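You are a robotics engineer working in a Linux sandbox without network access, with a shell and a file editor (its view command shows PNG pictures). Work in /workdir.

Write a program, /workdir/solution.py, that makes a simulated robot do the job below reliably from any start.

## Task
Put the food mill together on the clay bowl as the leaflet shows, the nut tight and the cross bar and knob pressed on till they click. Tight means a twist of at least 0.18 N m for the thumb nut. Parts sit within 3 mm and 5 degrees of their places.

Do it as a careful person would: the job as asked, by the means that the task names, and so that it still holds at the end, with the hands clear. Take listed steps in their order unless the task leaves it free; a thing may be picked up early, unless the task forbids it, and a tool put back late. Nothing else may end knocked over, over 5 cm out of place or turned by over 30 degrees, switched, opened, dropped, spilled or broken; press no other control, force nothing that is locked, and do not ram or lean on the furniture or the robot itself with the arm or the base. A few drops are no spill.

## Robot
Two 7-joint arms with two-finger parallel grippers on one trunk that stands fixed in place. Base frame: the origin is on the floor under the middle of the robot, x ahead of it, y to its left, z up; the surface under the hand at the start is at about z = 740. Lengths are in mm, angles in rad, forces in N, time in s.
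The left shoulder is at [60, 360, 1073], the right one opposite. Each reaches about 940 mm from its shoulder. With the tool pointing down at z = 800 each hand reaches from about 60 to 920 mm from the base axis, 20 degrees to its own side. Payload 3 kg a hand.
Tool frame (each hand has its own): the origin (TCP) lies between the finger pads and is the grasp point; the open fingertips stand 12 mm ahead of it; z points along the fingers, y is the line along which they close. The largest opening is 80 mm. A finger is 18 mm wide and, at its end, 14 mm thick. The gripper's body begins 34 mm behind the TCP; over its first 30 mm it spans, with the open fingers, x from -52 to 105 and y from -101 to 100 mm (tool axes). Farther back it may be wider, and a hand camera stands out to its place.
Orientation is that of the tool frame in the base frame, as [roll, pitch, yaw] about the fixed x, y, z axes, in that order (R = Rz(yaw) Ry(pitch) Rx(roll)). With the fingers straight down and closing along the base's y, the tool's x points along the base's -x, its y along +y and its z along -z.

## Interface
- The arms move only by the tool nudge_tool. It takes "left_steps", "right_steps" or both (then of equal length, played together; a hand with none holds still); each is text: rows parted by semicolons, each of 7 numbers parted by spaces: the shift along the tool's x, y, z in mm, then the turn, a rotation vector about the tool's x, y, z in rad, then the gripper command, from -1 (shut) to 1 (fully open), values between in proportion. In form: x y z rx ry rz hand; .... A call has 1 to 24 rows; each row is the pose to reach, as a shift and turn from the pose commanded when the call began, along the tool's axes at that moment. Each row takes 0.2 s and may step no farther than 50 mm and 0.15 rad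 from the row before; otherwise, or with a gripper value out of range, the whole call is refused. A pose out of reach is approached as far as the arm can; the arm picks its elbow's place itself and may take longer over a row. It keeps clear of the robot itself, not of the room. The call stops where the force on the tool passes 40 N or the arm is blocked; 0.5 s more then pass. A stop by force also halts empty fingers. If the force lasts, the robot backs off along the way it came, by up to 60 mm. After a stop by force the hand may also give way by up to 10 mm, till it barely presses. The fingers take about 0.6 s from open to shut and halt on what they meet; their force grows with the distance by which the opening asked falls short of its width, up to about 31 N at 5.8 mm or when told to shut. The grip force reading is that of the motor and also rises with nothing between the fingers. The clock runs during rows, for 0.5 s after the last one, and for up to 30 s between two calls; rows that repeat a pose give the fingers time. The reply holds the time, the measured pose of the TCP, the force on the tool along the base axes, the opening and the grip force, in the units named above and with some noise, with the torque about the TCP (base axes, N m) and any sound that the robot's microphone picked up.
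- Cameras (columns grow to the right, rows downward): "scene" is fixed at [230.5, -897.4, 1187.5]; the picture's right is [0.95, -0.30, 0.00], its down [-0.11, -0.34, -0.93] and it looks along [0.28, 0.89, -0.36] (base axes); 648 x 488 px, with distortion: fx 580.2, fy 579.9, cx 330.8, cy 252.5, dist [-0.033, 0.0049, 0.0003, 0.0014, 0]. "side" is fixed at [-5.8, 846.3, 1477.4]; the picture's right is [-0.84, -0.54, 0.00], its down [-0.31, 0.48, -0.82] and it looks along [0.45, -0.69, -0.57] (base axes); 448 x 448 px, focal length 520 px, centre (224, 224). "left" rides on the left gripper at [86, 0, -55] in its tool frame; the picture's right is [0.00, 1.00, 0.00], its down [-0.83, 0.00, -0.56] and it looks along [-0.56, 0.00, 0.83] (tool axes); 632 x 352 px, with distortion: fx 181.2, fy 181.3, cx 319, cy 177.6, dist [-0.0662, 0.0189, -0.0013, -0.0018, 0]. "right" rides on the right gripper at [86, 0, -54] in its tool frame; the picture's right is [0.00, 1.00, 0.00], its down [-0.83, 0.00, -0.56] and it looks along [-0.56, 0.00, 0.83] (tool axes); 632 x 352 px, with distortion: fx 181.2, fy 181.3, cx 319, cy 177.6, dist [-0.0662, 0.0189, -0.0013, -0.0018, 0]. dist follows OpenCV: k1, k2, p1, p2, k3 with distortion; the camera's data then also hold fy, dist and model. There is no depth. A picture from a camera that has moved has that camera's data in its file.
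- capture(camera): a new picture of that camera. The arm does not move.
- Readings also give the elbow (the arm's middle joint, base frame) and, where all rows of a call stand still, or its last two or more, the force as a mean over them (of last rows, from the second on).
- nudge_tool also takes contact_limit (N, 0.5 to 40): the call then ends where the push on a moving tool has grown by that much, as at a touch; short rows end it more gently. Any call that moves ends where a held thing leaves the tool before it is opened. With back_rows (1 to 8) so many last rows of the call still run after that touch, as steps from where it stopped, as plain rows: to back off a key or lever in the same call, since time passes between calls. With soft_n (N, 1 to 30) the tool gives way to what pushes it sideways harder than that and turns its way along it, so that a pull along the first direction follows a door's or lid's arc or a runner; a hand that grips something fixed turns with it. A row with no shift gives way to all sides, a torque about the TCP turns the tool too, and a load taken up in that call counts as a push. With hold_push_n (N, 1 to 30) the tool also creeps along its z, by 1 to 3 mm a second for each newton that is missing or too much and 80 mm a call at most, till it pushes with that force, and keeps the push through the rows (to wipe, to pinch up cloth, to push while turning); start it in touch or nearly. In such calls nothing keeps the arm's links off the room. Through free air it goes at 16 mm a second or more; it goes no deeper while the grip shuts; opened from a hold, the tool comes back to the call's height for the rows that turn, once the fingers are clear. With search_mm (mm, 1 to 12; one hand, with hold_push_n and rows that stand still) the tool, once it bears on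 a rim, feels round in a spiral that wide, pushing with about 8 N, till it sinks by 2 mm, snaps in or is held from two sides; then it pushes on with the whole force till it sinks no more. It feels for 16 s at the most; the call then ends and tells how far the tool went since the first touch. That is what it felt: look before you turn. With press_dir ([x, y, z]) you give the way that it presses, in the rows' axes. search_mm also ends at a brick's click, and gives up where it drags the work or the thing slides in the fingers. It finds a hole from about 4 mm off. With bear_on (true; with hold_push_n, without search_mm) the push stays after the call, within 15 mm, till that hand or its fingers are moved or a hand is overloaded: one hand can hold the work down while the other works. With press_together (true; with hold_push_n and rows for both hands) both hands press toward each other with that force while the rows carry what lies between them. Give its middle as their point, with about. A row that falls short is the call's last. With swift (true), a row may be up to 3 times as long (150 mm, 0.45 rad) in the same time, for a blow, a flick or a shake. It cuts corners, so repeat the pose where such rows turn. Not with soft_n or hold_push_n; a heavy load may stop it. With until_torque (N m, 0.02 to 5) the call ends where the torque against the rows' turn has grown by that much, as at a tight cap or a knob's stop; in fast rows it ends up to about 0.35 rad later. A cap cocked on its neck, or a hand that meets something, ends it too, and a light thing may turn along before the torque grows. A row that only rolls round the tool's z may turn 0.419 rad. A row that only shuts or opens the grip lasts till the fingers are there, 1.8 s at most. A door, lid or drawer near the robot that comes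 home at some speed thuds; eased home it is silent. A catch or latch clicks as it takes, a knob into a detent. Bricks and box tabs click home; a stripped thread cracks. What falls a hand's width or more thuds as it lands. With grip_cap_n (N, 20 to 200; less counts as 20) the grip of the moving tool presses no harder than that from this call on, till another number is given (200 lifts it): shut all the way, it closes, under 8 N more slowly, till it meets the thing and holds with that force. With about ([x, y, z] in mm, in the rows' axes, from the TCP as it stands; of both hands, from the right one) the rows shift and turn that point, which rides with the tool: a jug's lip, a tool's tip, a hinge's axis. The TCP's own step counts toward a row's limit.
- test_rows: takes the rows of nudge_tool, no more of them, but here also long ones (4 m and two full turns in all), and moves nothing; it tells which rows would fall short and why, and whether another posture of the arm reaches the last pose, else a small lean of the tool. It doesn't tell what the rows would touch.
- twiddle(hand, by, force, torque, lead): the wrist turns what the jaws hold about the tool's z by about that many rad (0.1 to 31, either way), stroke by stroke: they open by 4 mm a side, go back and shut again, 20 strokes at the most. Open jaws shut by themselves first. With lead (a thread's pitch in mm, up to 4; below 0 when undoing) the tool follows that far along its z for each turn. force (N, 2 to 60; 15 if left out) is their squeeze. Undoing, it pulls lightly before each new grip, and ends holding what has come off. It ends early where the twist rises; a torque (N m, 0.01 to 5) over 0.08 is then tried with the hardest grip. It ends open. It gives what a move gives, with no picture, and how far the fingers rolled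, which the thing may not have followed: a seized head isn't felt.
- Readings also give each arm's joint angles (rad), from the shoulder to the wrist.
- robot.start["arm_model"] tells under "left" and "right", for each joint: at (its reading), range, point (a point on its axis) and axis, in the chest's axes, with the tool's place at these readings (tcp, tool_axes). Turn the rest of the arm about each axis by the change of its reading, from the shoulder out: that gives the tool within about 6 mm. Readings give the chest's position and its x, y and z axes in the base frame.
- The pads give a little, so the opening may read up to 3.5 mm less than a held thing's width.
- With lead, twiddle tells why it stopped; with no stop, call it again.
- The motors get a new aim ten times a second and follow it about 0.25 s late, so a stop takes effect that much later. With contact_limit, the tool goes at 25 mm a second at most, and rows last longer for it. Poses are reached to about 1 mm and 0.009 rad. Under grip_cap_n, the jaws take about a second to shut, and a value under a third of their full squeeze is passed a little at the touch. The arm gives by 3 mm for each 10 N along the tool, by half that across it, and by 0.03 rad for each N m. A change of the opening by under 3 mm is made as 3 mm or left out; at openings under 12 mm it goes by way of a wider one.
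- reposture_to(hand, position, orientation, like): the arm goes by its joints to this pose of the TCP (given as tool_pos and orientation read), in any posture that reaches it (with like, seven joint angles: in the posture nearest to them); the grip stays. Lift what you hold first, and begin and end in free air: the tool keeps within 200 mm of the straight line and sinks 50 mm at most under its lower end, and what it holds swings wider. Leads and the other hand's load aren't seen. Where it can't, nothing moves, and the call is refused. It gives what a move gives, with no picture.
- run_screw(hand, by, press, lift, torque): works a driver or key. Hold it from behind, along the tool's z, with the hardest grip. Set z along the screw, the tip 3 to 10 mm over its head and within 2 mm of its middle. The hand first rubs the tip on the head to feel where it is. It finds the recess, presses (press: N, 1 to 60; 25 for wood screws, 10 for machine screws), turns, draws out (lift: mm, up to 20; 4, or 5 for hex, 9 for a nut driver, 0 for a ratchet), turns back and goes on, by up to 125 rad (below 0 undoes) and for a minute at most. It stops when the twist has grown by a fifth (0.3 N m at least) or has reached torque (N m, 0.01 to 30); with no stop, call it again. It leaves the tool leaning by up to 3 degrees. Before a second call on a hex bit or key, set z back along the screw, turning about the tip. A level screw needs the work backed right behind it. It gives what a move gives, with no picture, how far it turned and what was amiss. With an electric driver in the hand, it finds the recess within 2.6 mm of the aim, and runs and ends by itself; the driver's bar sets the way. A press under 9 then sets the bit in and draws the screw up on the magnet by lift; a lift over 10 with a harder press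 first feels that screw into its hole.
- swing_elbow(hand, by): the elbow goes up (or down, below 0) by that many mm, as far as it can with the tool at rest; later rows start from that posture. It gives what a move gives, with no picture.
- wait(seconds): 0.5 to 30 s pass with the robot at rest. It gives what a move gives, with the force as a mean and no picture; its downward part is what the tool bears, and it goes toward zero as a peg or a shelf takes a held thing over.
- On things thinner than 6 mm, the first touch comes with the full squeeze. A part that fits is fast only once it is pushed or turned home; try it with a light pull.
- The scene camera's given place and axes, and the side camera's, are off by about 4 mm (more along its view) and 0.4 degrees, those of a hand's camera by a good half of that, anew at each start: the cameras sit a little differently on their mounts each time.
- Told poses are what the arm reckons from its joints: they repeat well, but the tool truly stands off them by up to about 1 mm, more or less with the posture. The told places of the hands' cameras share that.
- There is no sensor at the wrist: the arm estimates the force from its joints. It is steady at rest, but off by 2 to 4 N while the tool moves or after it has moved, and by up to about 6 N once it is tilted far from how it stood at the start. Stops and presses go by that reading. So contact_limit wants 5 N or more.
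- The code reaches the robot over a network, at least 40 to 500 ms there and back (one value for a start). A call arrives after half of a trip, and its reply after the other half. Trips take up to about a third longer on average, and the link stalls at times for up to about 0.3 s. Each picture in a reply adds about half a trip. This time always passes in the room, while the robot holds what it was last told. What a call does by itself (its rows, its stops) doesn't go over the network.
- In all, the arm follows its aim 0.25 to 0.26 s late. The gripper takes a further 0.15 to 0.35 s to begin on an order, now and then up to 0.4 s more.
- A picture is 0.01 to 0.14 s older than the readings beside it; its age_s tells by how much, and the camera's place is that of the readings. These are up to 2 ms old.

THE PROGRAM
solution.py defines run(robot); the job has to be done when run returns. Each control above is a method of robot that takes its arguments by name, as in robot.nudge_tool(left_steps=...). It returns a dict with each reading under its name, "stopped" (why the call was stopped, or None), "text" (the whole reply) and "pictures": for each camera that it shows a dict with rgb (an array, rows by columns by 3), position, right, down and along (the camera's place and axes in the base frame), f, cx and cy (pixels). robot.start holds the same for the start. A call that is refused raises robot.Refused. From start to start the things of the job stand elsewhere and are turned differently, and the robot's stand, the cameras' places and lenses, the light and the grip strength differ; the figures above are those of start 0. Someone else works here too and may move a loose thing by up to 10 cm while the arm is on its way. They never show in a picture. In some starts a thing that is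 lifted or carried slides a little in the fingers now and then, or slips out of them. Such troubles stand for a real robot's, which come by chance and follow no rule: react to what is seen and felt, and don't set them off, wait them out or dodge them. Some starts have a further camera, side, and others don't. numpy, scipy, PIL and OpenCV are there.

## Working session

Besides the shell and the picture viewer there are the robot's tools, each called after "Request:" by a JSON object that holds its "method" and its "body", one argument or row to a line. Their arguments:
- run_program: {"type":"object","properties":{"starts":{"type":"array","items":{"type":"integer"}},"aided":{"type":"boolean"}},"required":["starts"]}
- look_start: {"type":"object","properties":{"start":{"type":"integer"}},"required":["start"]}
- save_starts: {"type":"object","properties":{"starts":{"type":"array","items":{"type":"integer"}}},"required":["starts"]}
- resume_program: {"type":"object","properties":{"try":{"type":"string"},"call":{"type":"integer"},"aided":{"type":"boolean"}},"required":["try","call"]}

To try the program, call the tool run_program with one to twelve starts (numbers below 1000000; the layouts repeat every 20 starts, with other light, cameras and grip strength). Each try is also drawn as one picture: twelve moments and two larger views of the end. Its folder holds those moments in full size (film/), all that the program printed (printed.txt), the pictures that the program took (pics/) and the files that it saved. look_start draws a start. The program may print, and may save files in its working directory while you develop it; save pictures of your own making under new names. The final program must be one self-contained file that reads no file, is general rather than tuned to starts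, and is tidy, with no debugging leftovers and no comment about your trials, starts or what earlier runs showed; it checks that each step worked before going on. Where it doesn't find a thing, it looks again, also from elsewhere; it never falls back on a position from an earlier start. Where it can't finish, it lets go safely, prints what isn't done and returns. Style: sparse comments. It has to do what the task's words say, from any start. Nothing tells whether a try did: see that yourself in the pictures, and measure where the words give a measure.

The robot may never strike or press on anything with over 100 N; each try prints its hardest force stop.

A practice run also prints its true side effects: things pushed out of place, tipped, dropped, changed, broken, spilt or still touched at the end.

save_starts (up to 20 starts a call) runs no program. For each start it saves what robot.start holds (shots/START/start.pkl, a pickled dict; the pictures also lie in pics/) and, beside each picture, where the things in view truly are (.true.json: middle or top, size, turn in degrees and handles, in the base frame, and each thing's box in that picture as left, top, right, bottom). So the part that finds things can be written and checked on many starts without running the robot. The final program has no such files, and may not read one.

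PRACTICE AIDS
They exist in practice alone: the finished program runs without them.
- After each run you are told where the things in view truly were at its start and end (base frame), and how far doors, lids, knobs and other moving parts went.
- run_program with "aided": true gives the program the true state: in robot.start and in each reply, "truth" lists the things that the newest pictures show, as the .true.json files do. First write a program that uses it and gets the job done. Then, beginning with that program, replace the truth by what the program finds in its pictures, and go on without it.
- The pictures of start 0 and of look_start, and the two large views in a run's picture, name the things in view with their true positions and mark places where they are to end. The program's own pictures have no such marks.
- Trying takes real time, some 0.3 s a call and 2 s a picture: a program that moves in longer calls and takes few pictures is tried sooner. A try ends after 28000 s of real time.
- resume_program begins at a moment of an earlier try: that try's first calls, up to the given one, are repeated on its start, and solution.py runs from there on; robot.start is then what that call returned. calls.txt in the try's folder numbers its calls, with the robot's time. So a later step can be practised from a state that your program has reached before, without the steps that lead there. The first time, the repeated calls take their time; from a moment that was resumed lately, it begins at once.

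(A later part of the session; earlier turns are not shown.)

```bash
cd /workdir && cat src/g_scene.py src/f_plan.py
```

```text
# ---------------------------------------------------------------- the scene

THINGS = (BOWL, HOPPER, BOARD, LEAFLET, BAR, SIEVE, PADDLE, KNOB, NUT, CRANK, SPRING)
SURE = 0.52


def twins(kind, pose):
    """Poses that look the same as this one, as far as its grips don't cover them."""
    if kind.posture(pose) == INVERTED:
        return [pose @ upright((0, 0, 0), yaw) for yaw in round_yaws()]
    reverse = pose @ Pose(2 * kind.middle * UP, turn([math.pi, 0, 0]))
    return [pose, reverse] if kind is SPRING and kind.posture(pose) == LYING else [pose]


def alike(kind, pose, reference):
    """Of the poses that look the same as this one, the nearest to the reference."""
    pose = max(twins(kind, pose), key=lambda twin: twin.R[:, 2] @ reference.R[:, 2])
    twist = (pose.inv @ reference).yaw
    return pose @ upright((0, 0, 0), twist - (kind.turns < ROUND) * wrap(twist, 2 * math.pi / kind.turns))


def measure_hold(kind, held, views):
    """The thing's pose in the tool's frame, and its support. Where it has slid, it has done so downward."""
    down = views[-1].tool.R.T @ -UP
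    plumb = Pose(R=turn([0, -math.atan2(down[0], down[2]), 0]))
    views, held = [view.from_tool(plumb) for view in views], plumb @ held
    spin, roll = 0.05 if kind is PADDLE else 0.02, 0.01 if kind in (BAR, CRANK) else 0.05
    snug = fit(kind.shape, held, views, (0.5, 0.4, 0.5, 0.01, 0.02, spin), reaches=(4, 3, 2, 2, 1.5))
    size = np.linalg.norm(held(kind.bulk), axis=1).max()
    slack = (2 if kind is HOPPER else 0.15, 0.5, 4, roll, 0.1, spin)
    starts = [Pose((0, 0, z), turn([a * min(2 * roll, 10 / size), b * min(0.2, 12 / size), 0])) @ held
              for z in (0, 4, 8, 12) for a in (0, -1, 1) for b in (0, -1, 1)]
    rough = sorted((fit(kind.shape, start, views[-1:], slack, reaches=(8, 6, 4, 3, 2)) for start in starts), key=first)
    slid = max((fit(kind.shape, pose, views, slack, reaches=(3, 2, 1.5)) for _, pose in rough[-6:]), key=first)
    note("hold", kind, held, snug, slid)  # dev
    support, pose = slid if slid[0] > snug[0] + 0.04 else snug
    return support, plumb.inv @ pose


def fit_hopper(guess, views, others):
    """The hopper's rings fit in any yaw, and the rim's two edges are easily confused: both take a search."""
    def by_marks(yaw):
        start = rings @ upright((0, 0, 0), yaw)
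        support, found = fit(HOPPER_MARKS, start, views, (0, 0, 0, 0, 0, 0.03), others, (3, 2))
        return support + 0.3 * standout("green", found(HOPPER.patch[::7]), views) - 0.05 * abs(yaw), found

    rings = fit(HOPPER.shape, guess, views, (5, 5, 1, 0.004, 0.004, 0), others)[1]
    for span in (0.3, math.pi):
        rating, pose = max(map(by_marks, np.arange(-span, span, 0.03)), key=first)
        if rating > 0.42:
            break
    starts = [pose] + [pose.moved(4 * level(a)) for a in round_yaws()[::4]]
    return max((fit(HOPPER.shape, start, views, (5, 5, 1, 0.004, 0.004, 0.03), others) for start in starts), key=first)


class Scene:
    """Where the things were last seen or may be, which of them belong to the mill by now, and which are fast on it."""

    def __init__(self):
        self.poses, self.hunches, self.mill, self.fast = {}, {}, [], set()
        self.table, self.hopper_yaw = None, 0.0

    def cloud(self, near=None, without=(), poses=None):
        poses = {**self.poses, **(poses or {})}
        points = np.vstack([np.zeros((0, 3))] + [pose(k.bulk) for k, pose in poses.items() if k not in without])
        return points if near is None else points[np.linalg.norm(points[:, :2] - near[:2], axis=1) < 420]

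    def loose_top(self, carried):
        """The top of the tallest thing that someone may have moved meanwhile."""
        return self.cloud(without=(LEAFLET, carried, *self.mill))[:, 2].max(initial=TABLE + 20)

    def others(self, kind):
        return [(other.shape, self.poses[other]) for other in self.mill if other is not kind]

    def over_bowl(self, pose):
        return BOWL in self.poses and norm((pose.p - self.poses[BOWL].p)[:2]) < 100 and pose.p[2] > TABLE + 45

    def seats(self, part):
        """The poses in which the part is in its place; none before its turn has come."""
        kind, order = part.kind, list(PARTS)
        if not set(order[:order.index(kind)]) <= set(self.mill):
            return []
        place = (self.poses[part.base] @ part.seat).p
        yaw = self.hopper_yaw if kind is HOPPER else self.poses[HOPPER].yaw
        if kind is BAR:
            place[:2] = (place[:2] + self.poses[PADDLE].p[:2]) / 2
        if kind is CRANK:
            yaw += wrap(self.poses[PADDLE].yaw - yaw, math.pi / 2)
        return [upright(place, yaw + 2 * math.pi * k / kind.turns) for k in range(kind.turns)]

    def seat_like(self, part, pose):
        return min(self.seats(part), key=lambda seat: seat.apart(pose)[1])

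    def search(self, kind, chart, known):
        allowed = chart.cover(self.table, 4)
        for other in known:
            similar = other.colour == kind.colour or (kind is SPRING and other is not BOARD)
            if other is not kind and other not in self.mill[1:] and (similar or other in (BOWL, HOPPER, LEAFLET)):
                allowed &= ~chart.cover(self.poses[other](other.bulk * (0.8 if other is BOWL else 1)), 4)
        rating, pose = find(kind, chart, allowed, self.poses.get(BOARD), self.poses.get(kind))
        note("search", kind, rating, pose)  # dev
        return rating >= SURE, pose

    def survey(self, views):
        if self.mill:
            with contextlib.suppress(Trouble):
                self.spot_mill(nearest_views(views, self.poses[HOPPER].p))
        chart = Chart(views, (150, -700), (1150, 800))
        if self.table is None:
            self.table = chart.places(np.argwhere(chart.table_top()))
        known, self.hunches = list(self.mill), {}
        for kind in (kind for kind in THINGS if kind not in self.mill):
            sure, pose = self.search(kind, chart, known)
            if sure:
                self.poses[kind] = pose
                known.append(kind)
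            else:
                self.hunches[kind] = pose
        self.poses = {kind: self.poses[kind] for kind in known}

    def spot(self, kind, views):
        """Looks for a loose thing round its last place. The newest view has to show it, too."""
        middle = self.poses[kind](kind.middle)[:2]
        sure, pose = self.search(kind, Chart(views, middle - 160, middle + 160), self.poses)
        if not sure:
            return False
        if kind is SPRING:
            pose = fit(kind.shape, pose, views, (3, 3, 0.1, 0.003, 0.003, 0.1))[1]
        self.poses[kind] = pose
        return judge(kind, pose, views[-1:], np.zeros(6), reaches=(2,))[0] > 0.7 * SURE

    def spot_mill(self, views):
        """Measures the hopper on the bowl, and takes the parts in it along."""
        last, others = self.poses[HOPPER], self.others(HOPPER)
        fits = [fit_hopper(last, views, others)]
        if fits[0][0] < 0.33:
            chart = Chart(views, last.p[:2] - 160, last.p[:2] + 160)
            guesses = chart.search(HOPPER, upright(last.p * UP), np.ones(chart.size, bool))
            fits += [fit_hopper(guess, views, others) for _, guess in guesses]
        support, pose = max(fits, key=first)
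        note("mill", HOPPER, support, pose)  # dev
        if support < 0.25:
            raise Trouble("the mill is not where it was")
        shift = upright(pose.p, pose.yaw) @ last.inv
        for kind in self.mill:
            if kind is not BOWL or norm(pose.p - last.p) > 15:
                self.poses[kind] = shift @ self.poses[kind]

    def refine(self, kind, views):
        """Measures a part of the mill that has some play and may have turned."""
        def from_yaw(start, yaw):
            support, found = fit(kind.shape, start @ upright((0, 0, 0), yaw), views,
                                 (0.7, 0.7, 0.3, 0.003, 0.003, 0.05), self.others(kind), (4, 3, 2, 2, 1.5))
            return support - 0.15 * abs(yaw), found

        _, pose = max((from_yaw(self.poses[kind], 0.035 * k) for k in range(-9, 10)), key=first)
        support, pose = from_yaw(pose, 0)
        note("refine", kind, support, pose)  # dev
        if support > 0.25:
            self.poses[kind] = pose

    def paddle_off_centre(self, views):
        """The way from the paddle's shaft to the hopper's middle."""
        self.refine(PADDLE, views)
        return (self.poses[HOPPER].p - self.poses[PADDLE].p) * (1, 1, 0)

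    def knob_off_line(self, views):
        """The way from the knob to its place over the cross bar."""
        self.refine(CRANK, views)
        crank, pin = self.poses[CRANK], PARTS[KNOB].seat.p
        self.poses[KNOB] = upright(crank(pin), self.poses[KNOB].yaw)
        return (upright(crank.p, self.poses[HOPPER].yaw)(pin) - crank(pin)) * (1, 1, 0)

    def mill_off_centre(self, views):
        """The way from the hopper's middle to the bowl's. The silhouette tells the rim's outer edge from its inner."""
        hopper = self.poses[HOPPER]
        slack, others = (5, 5, 0.3, 0.003, 0.003, 0.01), [(HOPPER.shape, hopper)]
        pose = upright(hopper.p - PARTS[HOPPER].seat.p)
        pose = fit(BOWL_SILHOUETTE, pose, [view.silhouettes() for view in views], slack, others, (10, 8, 6, 4, 3, 2))[1]
        support, pose = fit(BOWL_RIM, pose, views, slack, others, (2, 1.5, 1.5))
        note("bowl", BOWL, support, pose, pose.p - hopper.p)  # dev
        if support < 0.2:
            raise Trouble("the bowl does not show under the hopper")
        self.poses[BOWL] = pose
        return (pose.p - hopper.p) * (1, 1, 0)

    def inspect(self, part, views):
        """Tells whether the part shows in its place: True, False where it sits askew, None where it doesn't show.

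        The sieve, steel in steel, shows by hiding the bowl's clay.
        """
        kind = part.kind
        if kind is not HOPPER:
            self.spot_mill(views)
        seat = self.seat_like(part, self.poses[kind]).raised(-6 * (kind is NUT and kind in self.fast))
        fits = [fit(kind.shape, seat.raised(lift), views, (2, 2, 2, 0.03, 0.03, 0.1), self.others(kind))
                for lift in ((0,) if kind is SPRING else (0, -6, 7, 14))]
        support, pose = max(fits, key=lambda found: found[0] - 0.004 * abs(found[1].p[2] - seat.p[2]))
        if kind is SIEVE:
            rating = support - 2 * np.mean([view.share("clay", pose(0.75 * kind.patch)) for view in views])
        else:
            rating = support + standout(kind.colour, pose(kind.patch), views)
        note("inspect", kind, support, rating, seat, pose)  # dev
        if rating < (0.57 if kind is SPRING else 0.33):
            return None
        if kind is SPRING:
            pose = seat
        off = pose.p - seat.p
        sunk = -8 if kind is NUT else -4
        sits = norm(off[:2]) < (11 if kind is HOPPER else 4.5) and sunk < off[2] < 4 and pose.tilt < 0.07
        sits = bool(sits and (kind is not BAR or pose.apart(seat)[1] < 0.08))
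        self.poses[kind] = upright((*pose.p[:2], seat.p[2]), pose.yaw) if sits else pose
        return sits


# ---------------------------------------------------------------- grips and clearance

LEANS = (0, 0.2, -0.2, 0.45, -0.45, 0.6, -0.6, 0.72, -0.72, -0.84, -1.02)


class Grip:
    """The hand's pose in a thing's frame. A relay grip, like a very slanting one, only serves to bring the thing
    from one place and posture on the table to another.

    Where the hand has no room, it lets go by drop above the seat, or with the thing aslant on the table.
    """

    def __init__(self, pose, width, bother, relay=None, drop=0.0, aslant=0.0, play=13):
        self.pose, self.width, self.bother, self.drop, self.aslant = pose, width, bother, drop, aslant
        self.takes, self.leaves = relay or (STANDING, STANDING)
        self.final = relay is None and pose.R[2, 2] < -0.7
        self.opening = max(width, 11) + play


class Part:
    """A thing's grips, and its seat in its base's frame.

    It may first touch at lead above the seat, has gone in at leeway, and is tried at so many taps round its aim.
    """

    def __init__(self, kind, grips, base, seat, lead, leeway, taps=16, clicks=False):
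        self.kind, self.grips, self.base, self.seat = kind, grips, base, upright(seat)
        self.lead, self.leeway, self.taps, self.clicks = lead, leeway, taps, clicks

    def release(self, grip, goal):
        """The part's pose at the moment when it is let go."""
        if not on_table(goal):
            return goal.raised(grip.drop)
        pose = goal.moved(spin=grip.aslant * unit(np.cross(UP, goal.R @ grip.pose.R[:, 2])))
        return pose.raised(TABLE - self.kind.lowest(pose) + grip.drop * (grip.aslant > 0))


def on_table(pose):
    return pose.p[2] < TABLE + 45


def round_yaws():
    return np.linspace(0, 2 * math.pi, ROUND, endpoint=False)


def lean_bother(pitch):
    return 8 * pitch ** 2 + 2 * abs(pitch)


def stem_grips(width, z, drop=0.0, drop_per_lean=0.0):
    grips = []
    for yaw, pitch in itertools.product(round_yaws(), LEANS):
        fall = drop + drop_per_lean * abs(pitch)
        relay = None if fall < 40 else (STANDING, STANDING)
        grips.append(Grip(hand_pose((0, 0, z + 5 * pitch ** 2), yaw, pitch), width, lean_bother(pitch), relay, fall))
    return grips


def tipping_grips(kind, posture, width, aslant, places):
    """Slanting grips that turn a fallen thing into the next better posture."""
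    return [Grip(backed(hand_pose((0, 0, z), heading(kind.rests[LYING].R[2]) + flip, pitch), back), width, 0,
                 (posture, posture - 1), aslant=aslant) for flip in (0, math.pi) for z, back, pitch in places]


def lying_grips(kind, width, z):
    """Grips from above, across the thing or end to end, that get it out of a corner."""
    rest, length, grips = kind.rests[LYING], 2 * kind.middle[2], []
    holds = [(rest((0, 0, z)), 0, width)] + [(rest(kind.middle), math.pi / 2, length)] * (kind is not PADDLE)
    for (place, skew, span), flip, pitch in itertools.product(holds, (0, math.pi), LEANS):
        hand = hand_pose((*place[:2], TABLE + 13.5 + 6 * abs(pitch)), heading(rest.R[:, 2]) + skew + flip, pitch)
        grips += [Grip(rest.inv @ hand.raised(lift), span, lean_bother(pitch) + skew + lift / 2, (LYING, LYING),
                       play=play) for lift, play in ((0, 13), (4, 7))]
    return grips


def flat_grips(width, places, relay=None):
    return [Grip(hand_pose((x, 0, z + 6 * abs(pitch)), yaw, pitch), width, bother + lean_bother(pitch), relay)
            for x, z, bother in places for yaw in (0, math.pi) for pitch in LEANS]


def bar_grips():
    return (flat_grips(24, [(0, 8.5, 0), (0, 13, 1), (22, 13, 3), (-22, 13, 3)])
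            + flat_grips(24, [(x, 12.5, abs(x) / 20) for x in (-85, -55, 55, 85)], (STANDING, STANDING)))


def crank_grips():
    by_pin = [Grip(hand_pose((CRANK_PIN, 0, 22 + 2 * abs(pitch)), side * math.pi / 2 + skew, pitch), 8,
                   2 + 2 * abs(pitch) + abs(skew), (STANDING, STANDING))
              for side in (-1, 1) for skew in (0, -0.3, 0.3) for pitch in LEANS]
    on_edge = [Grip(backed(hand_pose((x, 0, 3.75), yaw, 0, side * math.pi / 2), 4.5), 7.5, 0, (LYING, STANDING), 34, 0.9)
               for x in (28, 42) for yaw in (0, math.pi) for side in (-1, 1)]
    return by_pin + on_edge + flat_grips(18, [(26, 13.5, 0), (36, 13.5, 0.2), (46, 13.5, 0.6), (30, 15.5, 1)])


def wall_grips():
    bearings = np.radians([*range(30, 151, 15), 210, 225, 240, 300, 315, 330])
    return [Grip(hand_pose(78.2 * level(a) + 57 * UP, a + side * math.pi / 2, 0, side * WALL_LEAN), 3.8,
                 abs(math.cos(a))) for a in bearings for side in (-1, 1)]


def paddle_grips():
    return (stem_grips(12, 64) + lying_grips(PADDLE, 12, 70)
            + tipping_grips(PADDLE, LYING, 12, 0.45, [(70, 4, -1.45), (70, 4, 1.3)]))


def spring_grips():
    return (stem_grips(19.4, 22, 20, 30) + lying_grips(SPRING, 19.4, 18)
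            + tipping_grips(SPRING, LYING, 19.4, 0.2, [(20, 6, -1.1), (24, 6, -1.2), (24, 8, 0.8)]))


def nut_grips():
    return (stem_grips(25.4, 14) + lying_grips(NUT, 25.4, 9.5)
            + tipping_grips(NUT, LYING, 25.4, 0.3, [(14, 4, -1.1), (14, 5, 0.8)])
            + tipping_grips(NUT, INVERTED, 25.4, 0.3, [(-1, 0, -2.67), (-2, 0, 2.37)]))


def knob_grips():
    return (stem_grips(31, 28) + lying_grips(KNOB, 31, 28)
            + tipping_grips(KNOB, LYING, 31, 0, [(28, 3, -0.95), (28, 3, 0.6)])
            + tipping_grips(KNOB, INVERTED, 23.5, 0.5, [(5, 0, -2.6), (5, 0, 2.35)]))


PARTS = {part.kind: part for part in (
    Part(HOPPER, wall_grips(), BOWL, (0, 0, 51), 16, 8, taps=1),
    Part(SIEVE, stem_grips(12, 17.5, 18, 120), HOPPER, (0, 0, 3), 24, 22, taps=1),
    Part(PADDLE, paddle_grips(), SIEVE, (0, 0, 3), 20, 6),
    Part(SPRING, spring_grips(), PADDLE, (0, 0, 28), 66, 24, taps=7),
    Part(BAR, bar_grips(), HOPPER, (0, 0, 70), 30, 4, clicks=True),
    Part(CRANK, crank_grips(), PADDLE, (0, 0, 74), 20, 3.5),
    Part(NUT, nut_grips(), PADDLE, (0, 0, 88), 6, 2.2),
    Part(KNOB, knob_grips(), CRANK, (CRANK_PIN, 0, 8), 20, 9, clicks=True))}
MILL_BY_BAR = Part(BAR, flat_grips(24, [(-55, 13.5, 0), (55, 13.5, 0)]), HOPPER, (0, 0, 70), 0, 0)


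def box_gap(points, low, high):
    return math.sqrt((np.maximum(np.maximum(low - points, points - high), 0) ** 2).sum(1).min(initial=1e6))


def clearance(arm, tool, opening, cloud):
    """How far the fingertips, and the rest of the hand and the forearm, stay from the cloud and the table."""
    half = opening / 2
    boxes = np.array([((-9.5, half, -6), (9.5, half + 14, 10)), ((-10.5, half + 7, -34), (10.5, half + 27, -9)),
                      ((-26, 0, -100), (26, 102, -34)), ((-52, 0, -85), (-26, 25, -42)),
                      ((26, 0, -105), (80, 8, -66)), ((-50, 0, -250), (70, 90, -102))])
    elbow, wrist, _ = arm.skeleton(tool)
    balls = [(tool((93, 0, -66)), 20)] + [(wrist + way * unit(elbow - wrist), 66) for way in (0, 90, 180)]
    points = tool.inv(cloud)
    points = points[(np.abs(points[:, :2]) < 150).all(1) & (points[:, 2] < 60)]
    points[:, 1] = np.abs(points[:, 1])
    up = tool.R[2] * (1, -np.sign(tool.R[2, 1]), 1)
    gaps = [min(box_gap(points, *span), tool.p[2] + (span * up).min(0).sum() - TABLE) for span in boxes]
    for centre, radius in balls:
        near = cloud[cloud[:, 2] > centre[2] - radius - 50]
        gaps.append(min(box_gap(near, centre, centre), centre[2] - TABLE) - radius)
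    return min(gaps[:2]), min(gaps[2:])


def strain(arm, tool, opening, cloud):
    """How awkward the pose is: infinite where it is out of reach or too close to anything."""
    ease = min(arm.skeleton(pose)[2] for pose in (tool, tool.raised(70)))
    if ease < 0 or tool.R[2, 2] > -0.3:
        return math.inf
    tips = body = math.inf
    for pose in (tool, *(backed(tool, 45).raised(above) for above in (0, 45, 90))):
        tips, body = np.minimum((tips, body), clearance(arm, pose, opening, cloud))
        if tips < 1 or body < 4:
            return math.inf
    return 25 / (ease + 8) + 2 / min(tips, 5) + 15 / min(body, 40) + (1 + tool.R[2, 2])


def holding_poses(shaft, towards):
    """The hand that forks the crank's pin, and the one that turns the nut, for the paddle at shaft."""
    fork = hand_pose(shaft + 72 * level(towards) + 99 * UP, towards + math.pi, 1.05)
    return fork, hand_pose(shaft + 101.5 * UP, towards)
```

```bash
cd /workdir && sed -n 283,332p src/h_job.py; echo ------; cat src/d_vision.py
```

```text
            self.tried.append(option.tool)
            if not any(scene.spot(kind, self.look_from(arm, option.tool, offsets))
                       for offsets in (((-35, 85), (35, 85), (0, 45)), ((40, 170), (-40, 150)))):
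                del scene.poses[kind]
                continue
            seen = alike(kind, scene.poses[kind], expected)
            tool = seen @ expected.inv @ option.tool
            shift, angle = seen.apart(expected)
            if shift < 15 and angle < 0.25 and strain(arm, tool, arm.opening, scene.cloud(tool.p)) < math.inf:
                return option._replace(tool=tool)
        raise Trouble(f"the {kind.name} is not where a hand can take it")

    def grasp(self, kind, arm, tool, grip, squeeze=200):
        if norm(arm.aim.p - backed(tool, 45).p) > 10:
            self.travel(arm, backed(tool, 45))
        arm.settle(backed(tool, 30))
        note("grasp", kind, tool)  # dev
        if arm.feel(tool, tool.R[:, 2], 3.5, 7) > 3:
            raise Trouble(f"something is in the way to the {kind.name}")
        arm.grip, arm.held = grip, Pose(arm.pose.inv(tool.p) * (1, 0, 1)) @ grip.pose.inv
        arm.jaws(SHUT, grip_cap_n=squeeze)
        if not max(grip.width - 4, 1.5) < arm.gap < grip.width + 3:
            raise Trouble(f"the fingers missed the {kind.name}")

    def lift(self, arm):
        """Lifts the load. From under something that hangs over it, it is drawn out sideways first."""
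        start, pose = arm.aim, arm.aim @ arm.held
        load, cloud = pose(arm.load.kind.bulk[::2]), self.obstacles(arm, start.p)
        cloud = cloud[cloud[:, 2] > load[:, 2].min() + 3]
        tree = KDTree(cloud)

        def room(shift):
            steps = [shift / 2 + 8 * UP] + [shift + z * UP for z in range(16, 150, 8)]
            gaps = [min(tree.query(load + step, distance_upper_bound=8)[0].min() - 4,
                        *clearance(arm, start.moved(step), arm.gap, cloud)) for step in steps]
            return min(*gaps, 3) - 0.02 * norm(shift)

        if on_table(pose) and room(0 * UP) < 0.5:
            shift = max((way * level(a) for way in (0, 15, 30, 50, 75) for a in round_yaws()[::2]), key=room)
            note("lift", arm.load.kind, shift, room(0 * UP), room(shift))  # dev
            arm.move(start.moved(shift + 16 * UP), 5)
        arm.move(arm.aim.raised(25), 6)

    def check_load(self, arm, views):
        """Measures how the part sits in the fingers, and tells whether it sits well."""
        if arm.load.kind is SPRING:
            return True
        support, held = measure_hold(arm.load.kind, arm.held, views)
        if support > 0.33:
            arm.held = held
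------


# ---------------------------------------------------------------- pictures

MOUNT = Pose([85.65, 0, -54.55], Rotation.from_euler("xyz", [-34.22, 0, 90], degrees=True).as_matrix())
TINTS = {"table": (0, 0), "steel": (0.31, -0.02), "green": (0.09, 0.36), "brass": (1.05, 0.22),
         "wood": (0.85, 0.07), "clay": (1.3, -0.12)}
COLOURS = [*TINTS, "coil"]


def chroma(rgb):
    red, green, blue = np.moveaxis(np.log(cv2.GaussianBlur(rgb.astype(np.float32), (0, 0), 0.7) + 6), 2, 0)
    return np.dstack([red - blue, green - (red + blue) / 2])


def camera_pose(picture):
    axes = np.array([picture["right"], picture["down"], picture["along"]]).T
    return Pose(picture["position"], Rotation.from_matrix(axes).as_matrix())


def sample(image, uv, how=cv2.INTER_LINEAR):
    return cv2.remap(image, np.asarray(uv, np.float32), None, how)


def slopes(image):
    return cv2.Scharr(image, -1, 1, 0) / 32, cv2.Scharr(image, -1, 0, 1) / 32


class View:
    """One picture of a hand camera."""

    def __init__(self, picture, tool, mount, gap, table_tint):
        self.rgb, self.tool, self.mount, self.gap = picture["rgb"].astype(np.float32), tool, mount, gap
        self.pose = tool @ mount
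        self.focal = vec(picture["f"], picture.get("fy", picture["f"]))
        self.centre = vec(picture["cx"], picture["cy"])
        self.dist = picture.get("dist", np.zeros(5))
        smooth = cv2.GaussianBlur(self.rgb, (0, 0), 0.7)
        self.slopes = slopes(smooth)
        tint = chroma(self.rgb) - table_tint
        misfit = np.dstack([((tint - t) ** 2 * (1, 6)).sum(2) for t in TINTS.values()]).astype(np.float32)
        likeness = np.exp((misfit.min(2, keepdims=True) - misfit) / 0.04)
        shares = likeness / likeness.sum(2, keepdims=True)
        sparkle = np.sqrt(np.abs(cv2.cornerMinEigenVal(np.log(smooth.mean(2) + 20), 3, 3)))
        self.colours = np.dstack([shares, np.clip(sparkle / 0.04 - 0.4, 0, 1) * (0.3 + 0.7 * shares[..., 1])])
        self.clear = self.past_the_hand()

    def past_the_hand(self):
        clear = np.ones(self.rgb.shape[:2], np.uint8)
        clear[:3] = clear[:, :3] = clear[:, -3:] = 0
        clear[round(self.pixels(self.mount.inv([20, 0, -33]))[1]):] = 0
        for side in (-1, 1):
            for joint in (((0, 15, 12), (0, 17, -7)), ((7, 17, -7), (13, 27, -22)), ((11, 27, -22), (11, 27, -40))):
                corners = [(x, side * (self.gap / 2 + y), z) for x in (-10, 10) for *ys, z in joint for y in ys]
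                cv2.fillConvexPoly(clear, cv2.convexHull(np.int32(self.pixels(self.mount.inv(corners)).round())), 0)
        return cv2.erode(clear, np.ones((3, 3))).astype(np.float32)

    def from_tool(self, tool):
        """The same picture in a frame in which the tool has this pose."""
        view = copy.copy(self)
        view.pose = tool @ self.mount
        return view

    def without(self, points):
        """The same picture, blind round the points."""
        view, points = copy.copy(self), self.pose.inv(points)
        view.clear = self.clear.copy()
        for uv, depth in zip(np.int32(self.pixels(points).round()).tolist(), points[:, 2]):
            cv2.circle(view.clear, uv, round(2 + 4 * self.focal[0] / max(depth, 15)), 0, -1)
        return view

    def silhouettes(self):
        """The same picture with no edges but those between the table and other things."""
        view, table = copy.copy(self), cv2.GaussianBlur(np.dstack([100 * self.colours[..., 0]] * 3), (0, 0), 0.7)
        view.slopes = slopes(table)
        return view

    def pixels(self, points):
        depth = np.maximum(points[..., 2], 1)
        x, y = np.clip(points[..., 0] / depth, -3, 3), np.clip(points[..., 1] / depth, -3, 3)
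        k1, k2, p1, p2 = self.dist[:4]
        r2 = x * x + y * y
        swell = 1 + k1 * r2 + k2 * r2 * r2
        bent = x * swell + 2 * p1 * x * y + p2 * (r2 + 2 * x * x), y * swell + p1 * (r2 + 2 * y * y) + 2 * p2 * x * y
        return self.centre + self.focal * np.stack(bent, -1)

    def project(self, points):
        return self.pixels(self.pose.inv(points))

    def sees(self, points):
        return sample(self.clear, self.project(points)[None])[0] > 0.9

    def share(self, colour, points):
        """How much of the colour shows at the points."""
        shares = sample(self.colours, self.project(points)[None])[0, self.sees(points), COLOURS.index(colour)]
        return shares.sum() / max(len(shares), 1)

    def contrast(self, colour, points):
        """The share of the colour within the points' outline, less its share just outside."""
        uv = self.project(points)
        hull = cv2.convexHull(np.int32((16 * uv.clip(-500, 1500)).round()))
        zones = np.zeros(self.clear.shape, np.uint8)
        for zone, width in ((2, round(8 + 1200 / max(norm(points[0] - self.pose.p), 60))), (0, 3)):
            cv2.polylines(zones, [hull], True, zone, width, shift=4)
        zones = cv2.fillConvexPoly(zones, hull, 1, shift=4) * self.clear
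        share = self.colours[..., COLOURS.index(colour)]
        inside, outside = share[zones == 1], share[zones == 2]
        return inside.mean() - outside.mean() if min(len(inside), len(outside)) > 20 else 0.0

    def find_edges(self, uv, normals, reach):
        """For each pixel, the way along its normal to the best edge nearby, and that edge's strength."""
        steps = np.arange(-reach - 0.5, reach + 0.51, 0.5)
        gx, gy = (sample(g, uv[:, None] + steps[:, None] * normals[:, None], cv2.INTER_CUBIC) for g in self.slopes)
        nx, ny = normals.T[:, :, None, None]
        across = np.linalg.norm(gx * nx + gy * ny, axis=2)
        clean = np.maximum(across - 1.5 * np.linalg.norm(gx * ny - gy * nx, axis=2), 0)
        peak = (across[:, 1:-1] >= across[:, :-2]) & (across[:, 1:-1] > across[:, 2:])
        merit = peak * np.sqrt(clean[:, 1:-1]) * np.exp(-(steps[1:-1] / reach) ** 2)
        row, best = np.arange(len(uv)), merit.argmax(1) + 1
        before, at, after = (across[row, best + k] for k in (-1, 0, 1))
        offset = steps[best] + np.clip(0.25 * (before - after) / np.minimum(before - 2 * at + after, -1e-6), -1, 1)
        return offset, np.clip((clean[row, best] - 1.5) / 5, 0, 1) * (merit.max(1) > 0)


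def calibrate(views):
    """The camera's true place on the hand, from where the dark pads of the open fingers show."""
    edges = (((8.2, 49.9, -4.2), (8.2, 49.8, 9.1), (0, 1, 0)), ((7, 48.9, -5.15), (-8.3, 48.9, -5.15), (0, 1, 0)),
             ((-9.3, 43, -5.15), (-9.3, 48, -5.15), (-1, 0, 0)), ((8.2, 42, 10.15), (8.2, 48.5, 10.15), (0, 0, 1)))
    outside, inside = (np.vstack([(np.linspace(a, b, 8) + k * vec(*out)) * (1, side, 1)
                                  for a, b, out in edges for side in (-1, 1)]) for k in (0.5, -0.5))
    grey = cv2.GaussianBlur(np.mean([view.rgb.mean(2) for view in views], 0), (0, 0), 0.6)
    shift = np.zeros(3)
    for step in (1, 0.2, 0.05):
        shifts = shift + step * np.mgrid[-8:9, -8:9, -8:9].reshape(3, -1).T
        light, dark = (sample(grey, views[0].pixels(MOUNT.inv(points - shifts[:, None])), cv2.INTER_CUBIC)
                       for points in (outside, inside))
        shift = shifts[np.sqrt(np.maximum(light - dark, 0)).sum(1).argmax()]
    return MOUNT.moved(shift)


def matches(shape, pose, view, others, reach):
    """Pairs the shape's edges with the picture's: offsets, strengths and their change with the pose."""
    points, tangents, shown = shape.edges(pose.inv(view.pose.p))
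    points, tangents = pose(points[shown]), tangents[shown] @ pose.R.T
    shown = view.sees(points) if len(points) else np.zeros(0, bool)
    for other, where in others:
        shown &= ~other.hides(where.inv(points), where.inv(view.pose.p))
    if shown.sum() < 4:
        return np.zeros(0), np.zeros(0), np.zeros((0, 6))
    points, tangents = points[shown], tangents[shown]
    uv = view.project(points)
    slope = np.stack([view.project(points + 0.01 * axis) - uv for axis in np.eye(3)], -1) / 0.01
    along = unit(np.einsum("nij,nj->ni", slope, tangents))
    normals = np.c_[along[:, 1], -along[:, 0]]
    change = np.einsum("ni,nij->nj", normals, slope)
    return *view.find_edges(uv, normals, reach), np.c_[change, np.cross(points - pose.p, change)]


def fit(shape, guess, views, slack, others=(), reaches=(6, 6, 4, 3, 2, 2, 1.5)):
    """Moves the shape onto the pictures' edges, held to the guess by the slack in x, y, z and the three turns.

    Returns its support, the share of the shape's edges that the pictures bear out, and the pose.
    """
    pose, hold = guess, np.diag(1 / np.maximum(slack, 1e-4) ** 2)
    for reach in reaches:
        offset, strength, change = map(np.concatenate, zip(*(matches(shape, pose, v, others, reach) for v in views)))
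        if len(offset) < 12:
            return 0.0, guess
        away = np.r_[pose.p - guess.p, rotvec(pose.R @ guess.R.T)]
        step = np.zeros(6)
        for _ in range(3):
            weight = 0.7 * strength / (1 + ((offset - change @ step) / (reach / 4)) ** 2)
            step = np.linalg.solve(change.T @ (change * weight[:, None]) + hold,
                                   change.T @ (offset * weight) - hold @ away)
        pose = pose.moved(step[:3], step[3:])
    return float(np.mean(np.sqrt(strength) * np.exp(-((offset - change @ step) / 0.8) ** 2))), pose


class Chart:
    """What several views show of a patch of the table, in level layers."""

    CELL, RIM = 2.0, 130

    def __init__(self, views, low, high):
        self.views, self.low, self.layers = views, vec(*low), {}
        self.size = tuple(8 * np.ceil((vec(*high) - self.low) / self.CELL / 8).astype(int))

    def places(self, cells):
        return self.low + self.CELL * np.asarray(cells, float)

    def layer(self, z):
        """The share of each colour, then the strength of edges as cosine and sine of twice their direction."""
        z = 4 * round(z / 4)
        if z not in self.layers:
            coarse = self.places(np.moveaxis(np.mgrid[:self.size[0]:8, :self.size[1]:8], 0, 2) + 3.5)
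            points = np.dstack([coarse, np.full(coarse.shape[:2], z)])
            total, weights = 0, 1e-3
            for view in self.views:
                ray = view.pose.p - points
                nearness = (ray[..., 2] / np.linalg.norm(ray, axis=2)) ** 4
                grid = cv2.resize(np.dstack([view.project(points), nearness]).astype(np.float32), self.size[::-1])
                uv = np.ascontiguousarray(grid[..., :2])
                weight = (grid[..., 2] * sample(view.clear, uv))[..., None]
                gx, gy = (cv2.Sobel(sample(view.rgb, uv), -1, *d, scale=1 / 8) for d in ((0, 1), (1, 0)))
                xx, yy, xy = (cv2.transform(g, np.ones((1, 3))) for g in (gx * gx, gy * gy, gx * gy))
                edges = np.dstack([yy - xx, -2 * xy]) / (xx + yy + 40)[..., None]
                total = total + weight * np.dstack([sample(view.colours, uv), edges])
                weights = weights + weight
            self.layers[z] = np.moveaxis(cv2.GaussianBlur(total / weights, (0, 0), 0.6), 2, 0).astype(np.float16)
        return self.layers[z]

    def cover(self, points, margin):
        """The cells that lie within the margin of the points' outline."""
        cells = np.int32(((points[:, :2] - self.low) / self.CELL).round())[:, ::-1]
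        hull = cv2.convexHull(np.ascontiguousarray(cells))
        mask = cv2.fillConvexPoly(np.zeros(self.size, np.uint8), hull, 1)
        return cv2.polylines(mask, [hull], True, 1, max(1, round(2 * margin / self.CELL))) > 0

    def search(self, kind, rest, allowed, height=0, count=3):
        """The likeliest poses of a thing that lies as in the rest pose, turned and shifted on the level."""
        rows, columns = np.nonzero(allowed)
        if not len(rows):
            return []
        corner, size = np.array([rows.min(), columns.min()]), (np.ptp(rows) + 1, np.ptp(columns) + 1)
        padded = functools.cache(lambda z, channel: np.pad(self.layer(z)[channel].astype(np.float32), self.RIM))
        colour = COLOURS.index(kind.colour)
        points, tangents, spots, halo = kind.template(rest)
        best, best_yaw = np.full(size, -1, np.float32), np.zeros(size, np.float32)
        for yaw in kind.yaws(rest):
            spin = upright((0, 0, 0), yaw)
            twice = 2 * (np.arctan2(tangents[:, 1], tangents[:, 0]) + yaw)
            terms = ((points, -2, kind.crisp * np.cos(twice)), (points, -1, kind.crisp * np.sin(twice)),
                     (spots, colour, np.full(len(spots), 0.6)), (halo, colour, np.full(len(halo), -0.6)))
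            score = np.zeros(size, np.float32)
            for where, channel, weights in terms:
                cells = (self.RIM + corner + spin(where)[:, :2] / self.CELL).round().astype(int)
                for (i, j), z, weight in zip(cells, where[:, 2] + height, weights / len(where)):
                    cv2.scaleAdd(padded(4 * round(z / 4), channel)[i:i + size[0], j:j + size[1]], weight, score, score)
            best_yaw[score > best] = yaw
            best = np.maximum(best, score)
        best[~allowed[corner[0]:, corner[1]:][:size[0], :size[1]]] = -1
        peaks = np.argwhere((best == ndimage.maximum_filter(best, 9)) & (best > 0.1))
        peaks = sorted(map(tuple, peaks), key=lambda cell: -best[cell])[:count]
        return [(float(best[c]), upright((*self.places(corner + c), height), best_yaw[c]) @ rest) for c in peaks]

    def table_top(self):
        labels, count = ndimage.label(self.layer(TABLE)[0] > 0.7)
        largest = labels == 1 + np.argmax(np.bincount(labels.ravel(), minlength=2)[1:])
        return self.cover(self.places(np.argwhere(largest)), 1) if count else largest


def standout(colour, points, views):
    return np.mean([view.contrast(colour, points) for view in views])


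def judge(kind, guess, views, slack, others=(), reaches=(6, 6, 4, 3, 2, 2, 1.5)):
    """Fits the thing, and rates the result by its edges and by its colour against that of its surroundings."""
    support, pose = fit(kind.shape, guess, views, slack, others, reaches)
    return kind.crisp * support + (1.5 - kind.crisp) * standout(kind.colour, pose(kind.patch), views), pose


def nearest_views(views, point, count=5):
    return sorted((v for v in views if v.sees(point[None])[0]), key=lambda v: norm(v.pose.p - point))[:count] or views


def find(kind, chart, allowed, board, last):
    """The best rated pose of the thing in the allowed cells. A leaning or fallen pose has to fit clearly better."""
    on_board = beside_board = allowed
    if board is not None and len(kind.heights) > 1:
        on_board = allowed & chart.cover(board(BOARD.patch), 4)
        beside_board = allowed & ~chart.cover(board(BOARD.patch * 0.95), 1)

    def likely(rest):
        guesses = [guess for height in kind.heights
                   for _, guess in chart.search(kind, rest, on_board if height else beside_board, height, 2)]
        if kind in (BOARD, CRANK) or (kind is NUT and kind.posture(rest) == LYING):
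            guesses += [Pose(guess(kind.middle)) @ upright((0, 0, 0), math.pi) @ Pose(-guess(kind.middle)) @ guess
                        for guess in guesses]
        return guesses

    def rated(guess, slack, handicap):
        rating, pose = judge(kind, guess, nearest_views(chart.views, guess(kind.middle)), slack)
        hover = kind.hover(pose, board)
        return rating - handicap - 0.03 * np.clip(hover - 1, 0, 3) - 0.06 * np.clip(-hover - 1.5, 0, 3), rating, pose

    def tried(guesses):
        snug = [rated(guess, kind.slack, 0.06 * (guess.tilt > 0.04)) for guess in guesses]
        if kind in (BOWL, BOARD, LEAFLET, SPRING):
            return snug
        return snug + [rated(guess, (5, 5, 5, 0.15, 0.15, 0.1), 0.06 + 0.06 * (guess.tilt > 0.6)) for guess in guesses]

    found = [(0, 0.0, None)] + tried([guess for rest in kind.rests for guess in likely(rest)] + [last] * bool(last))
    if max(found, key=first)[1] < 0.8:
        found += tried([guess for lean in kind.leans for guess in likely(lean)])
    _, rating, pose = max(found, key=first)
    if pose and (hover := kind.hover(pose, board)) < 4:
        pose = pose.raised(np.clip(hover, -1, 1.5) - hover)
    return rating, pose
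```

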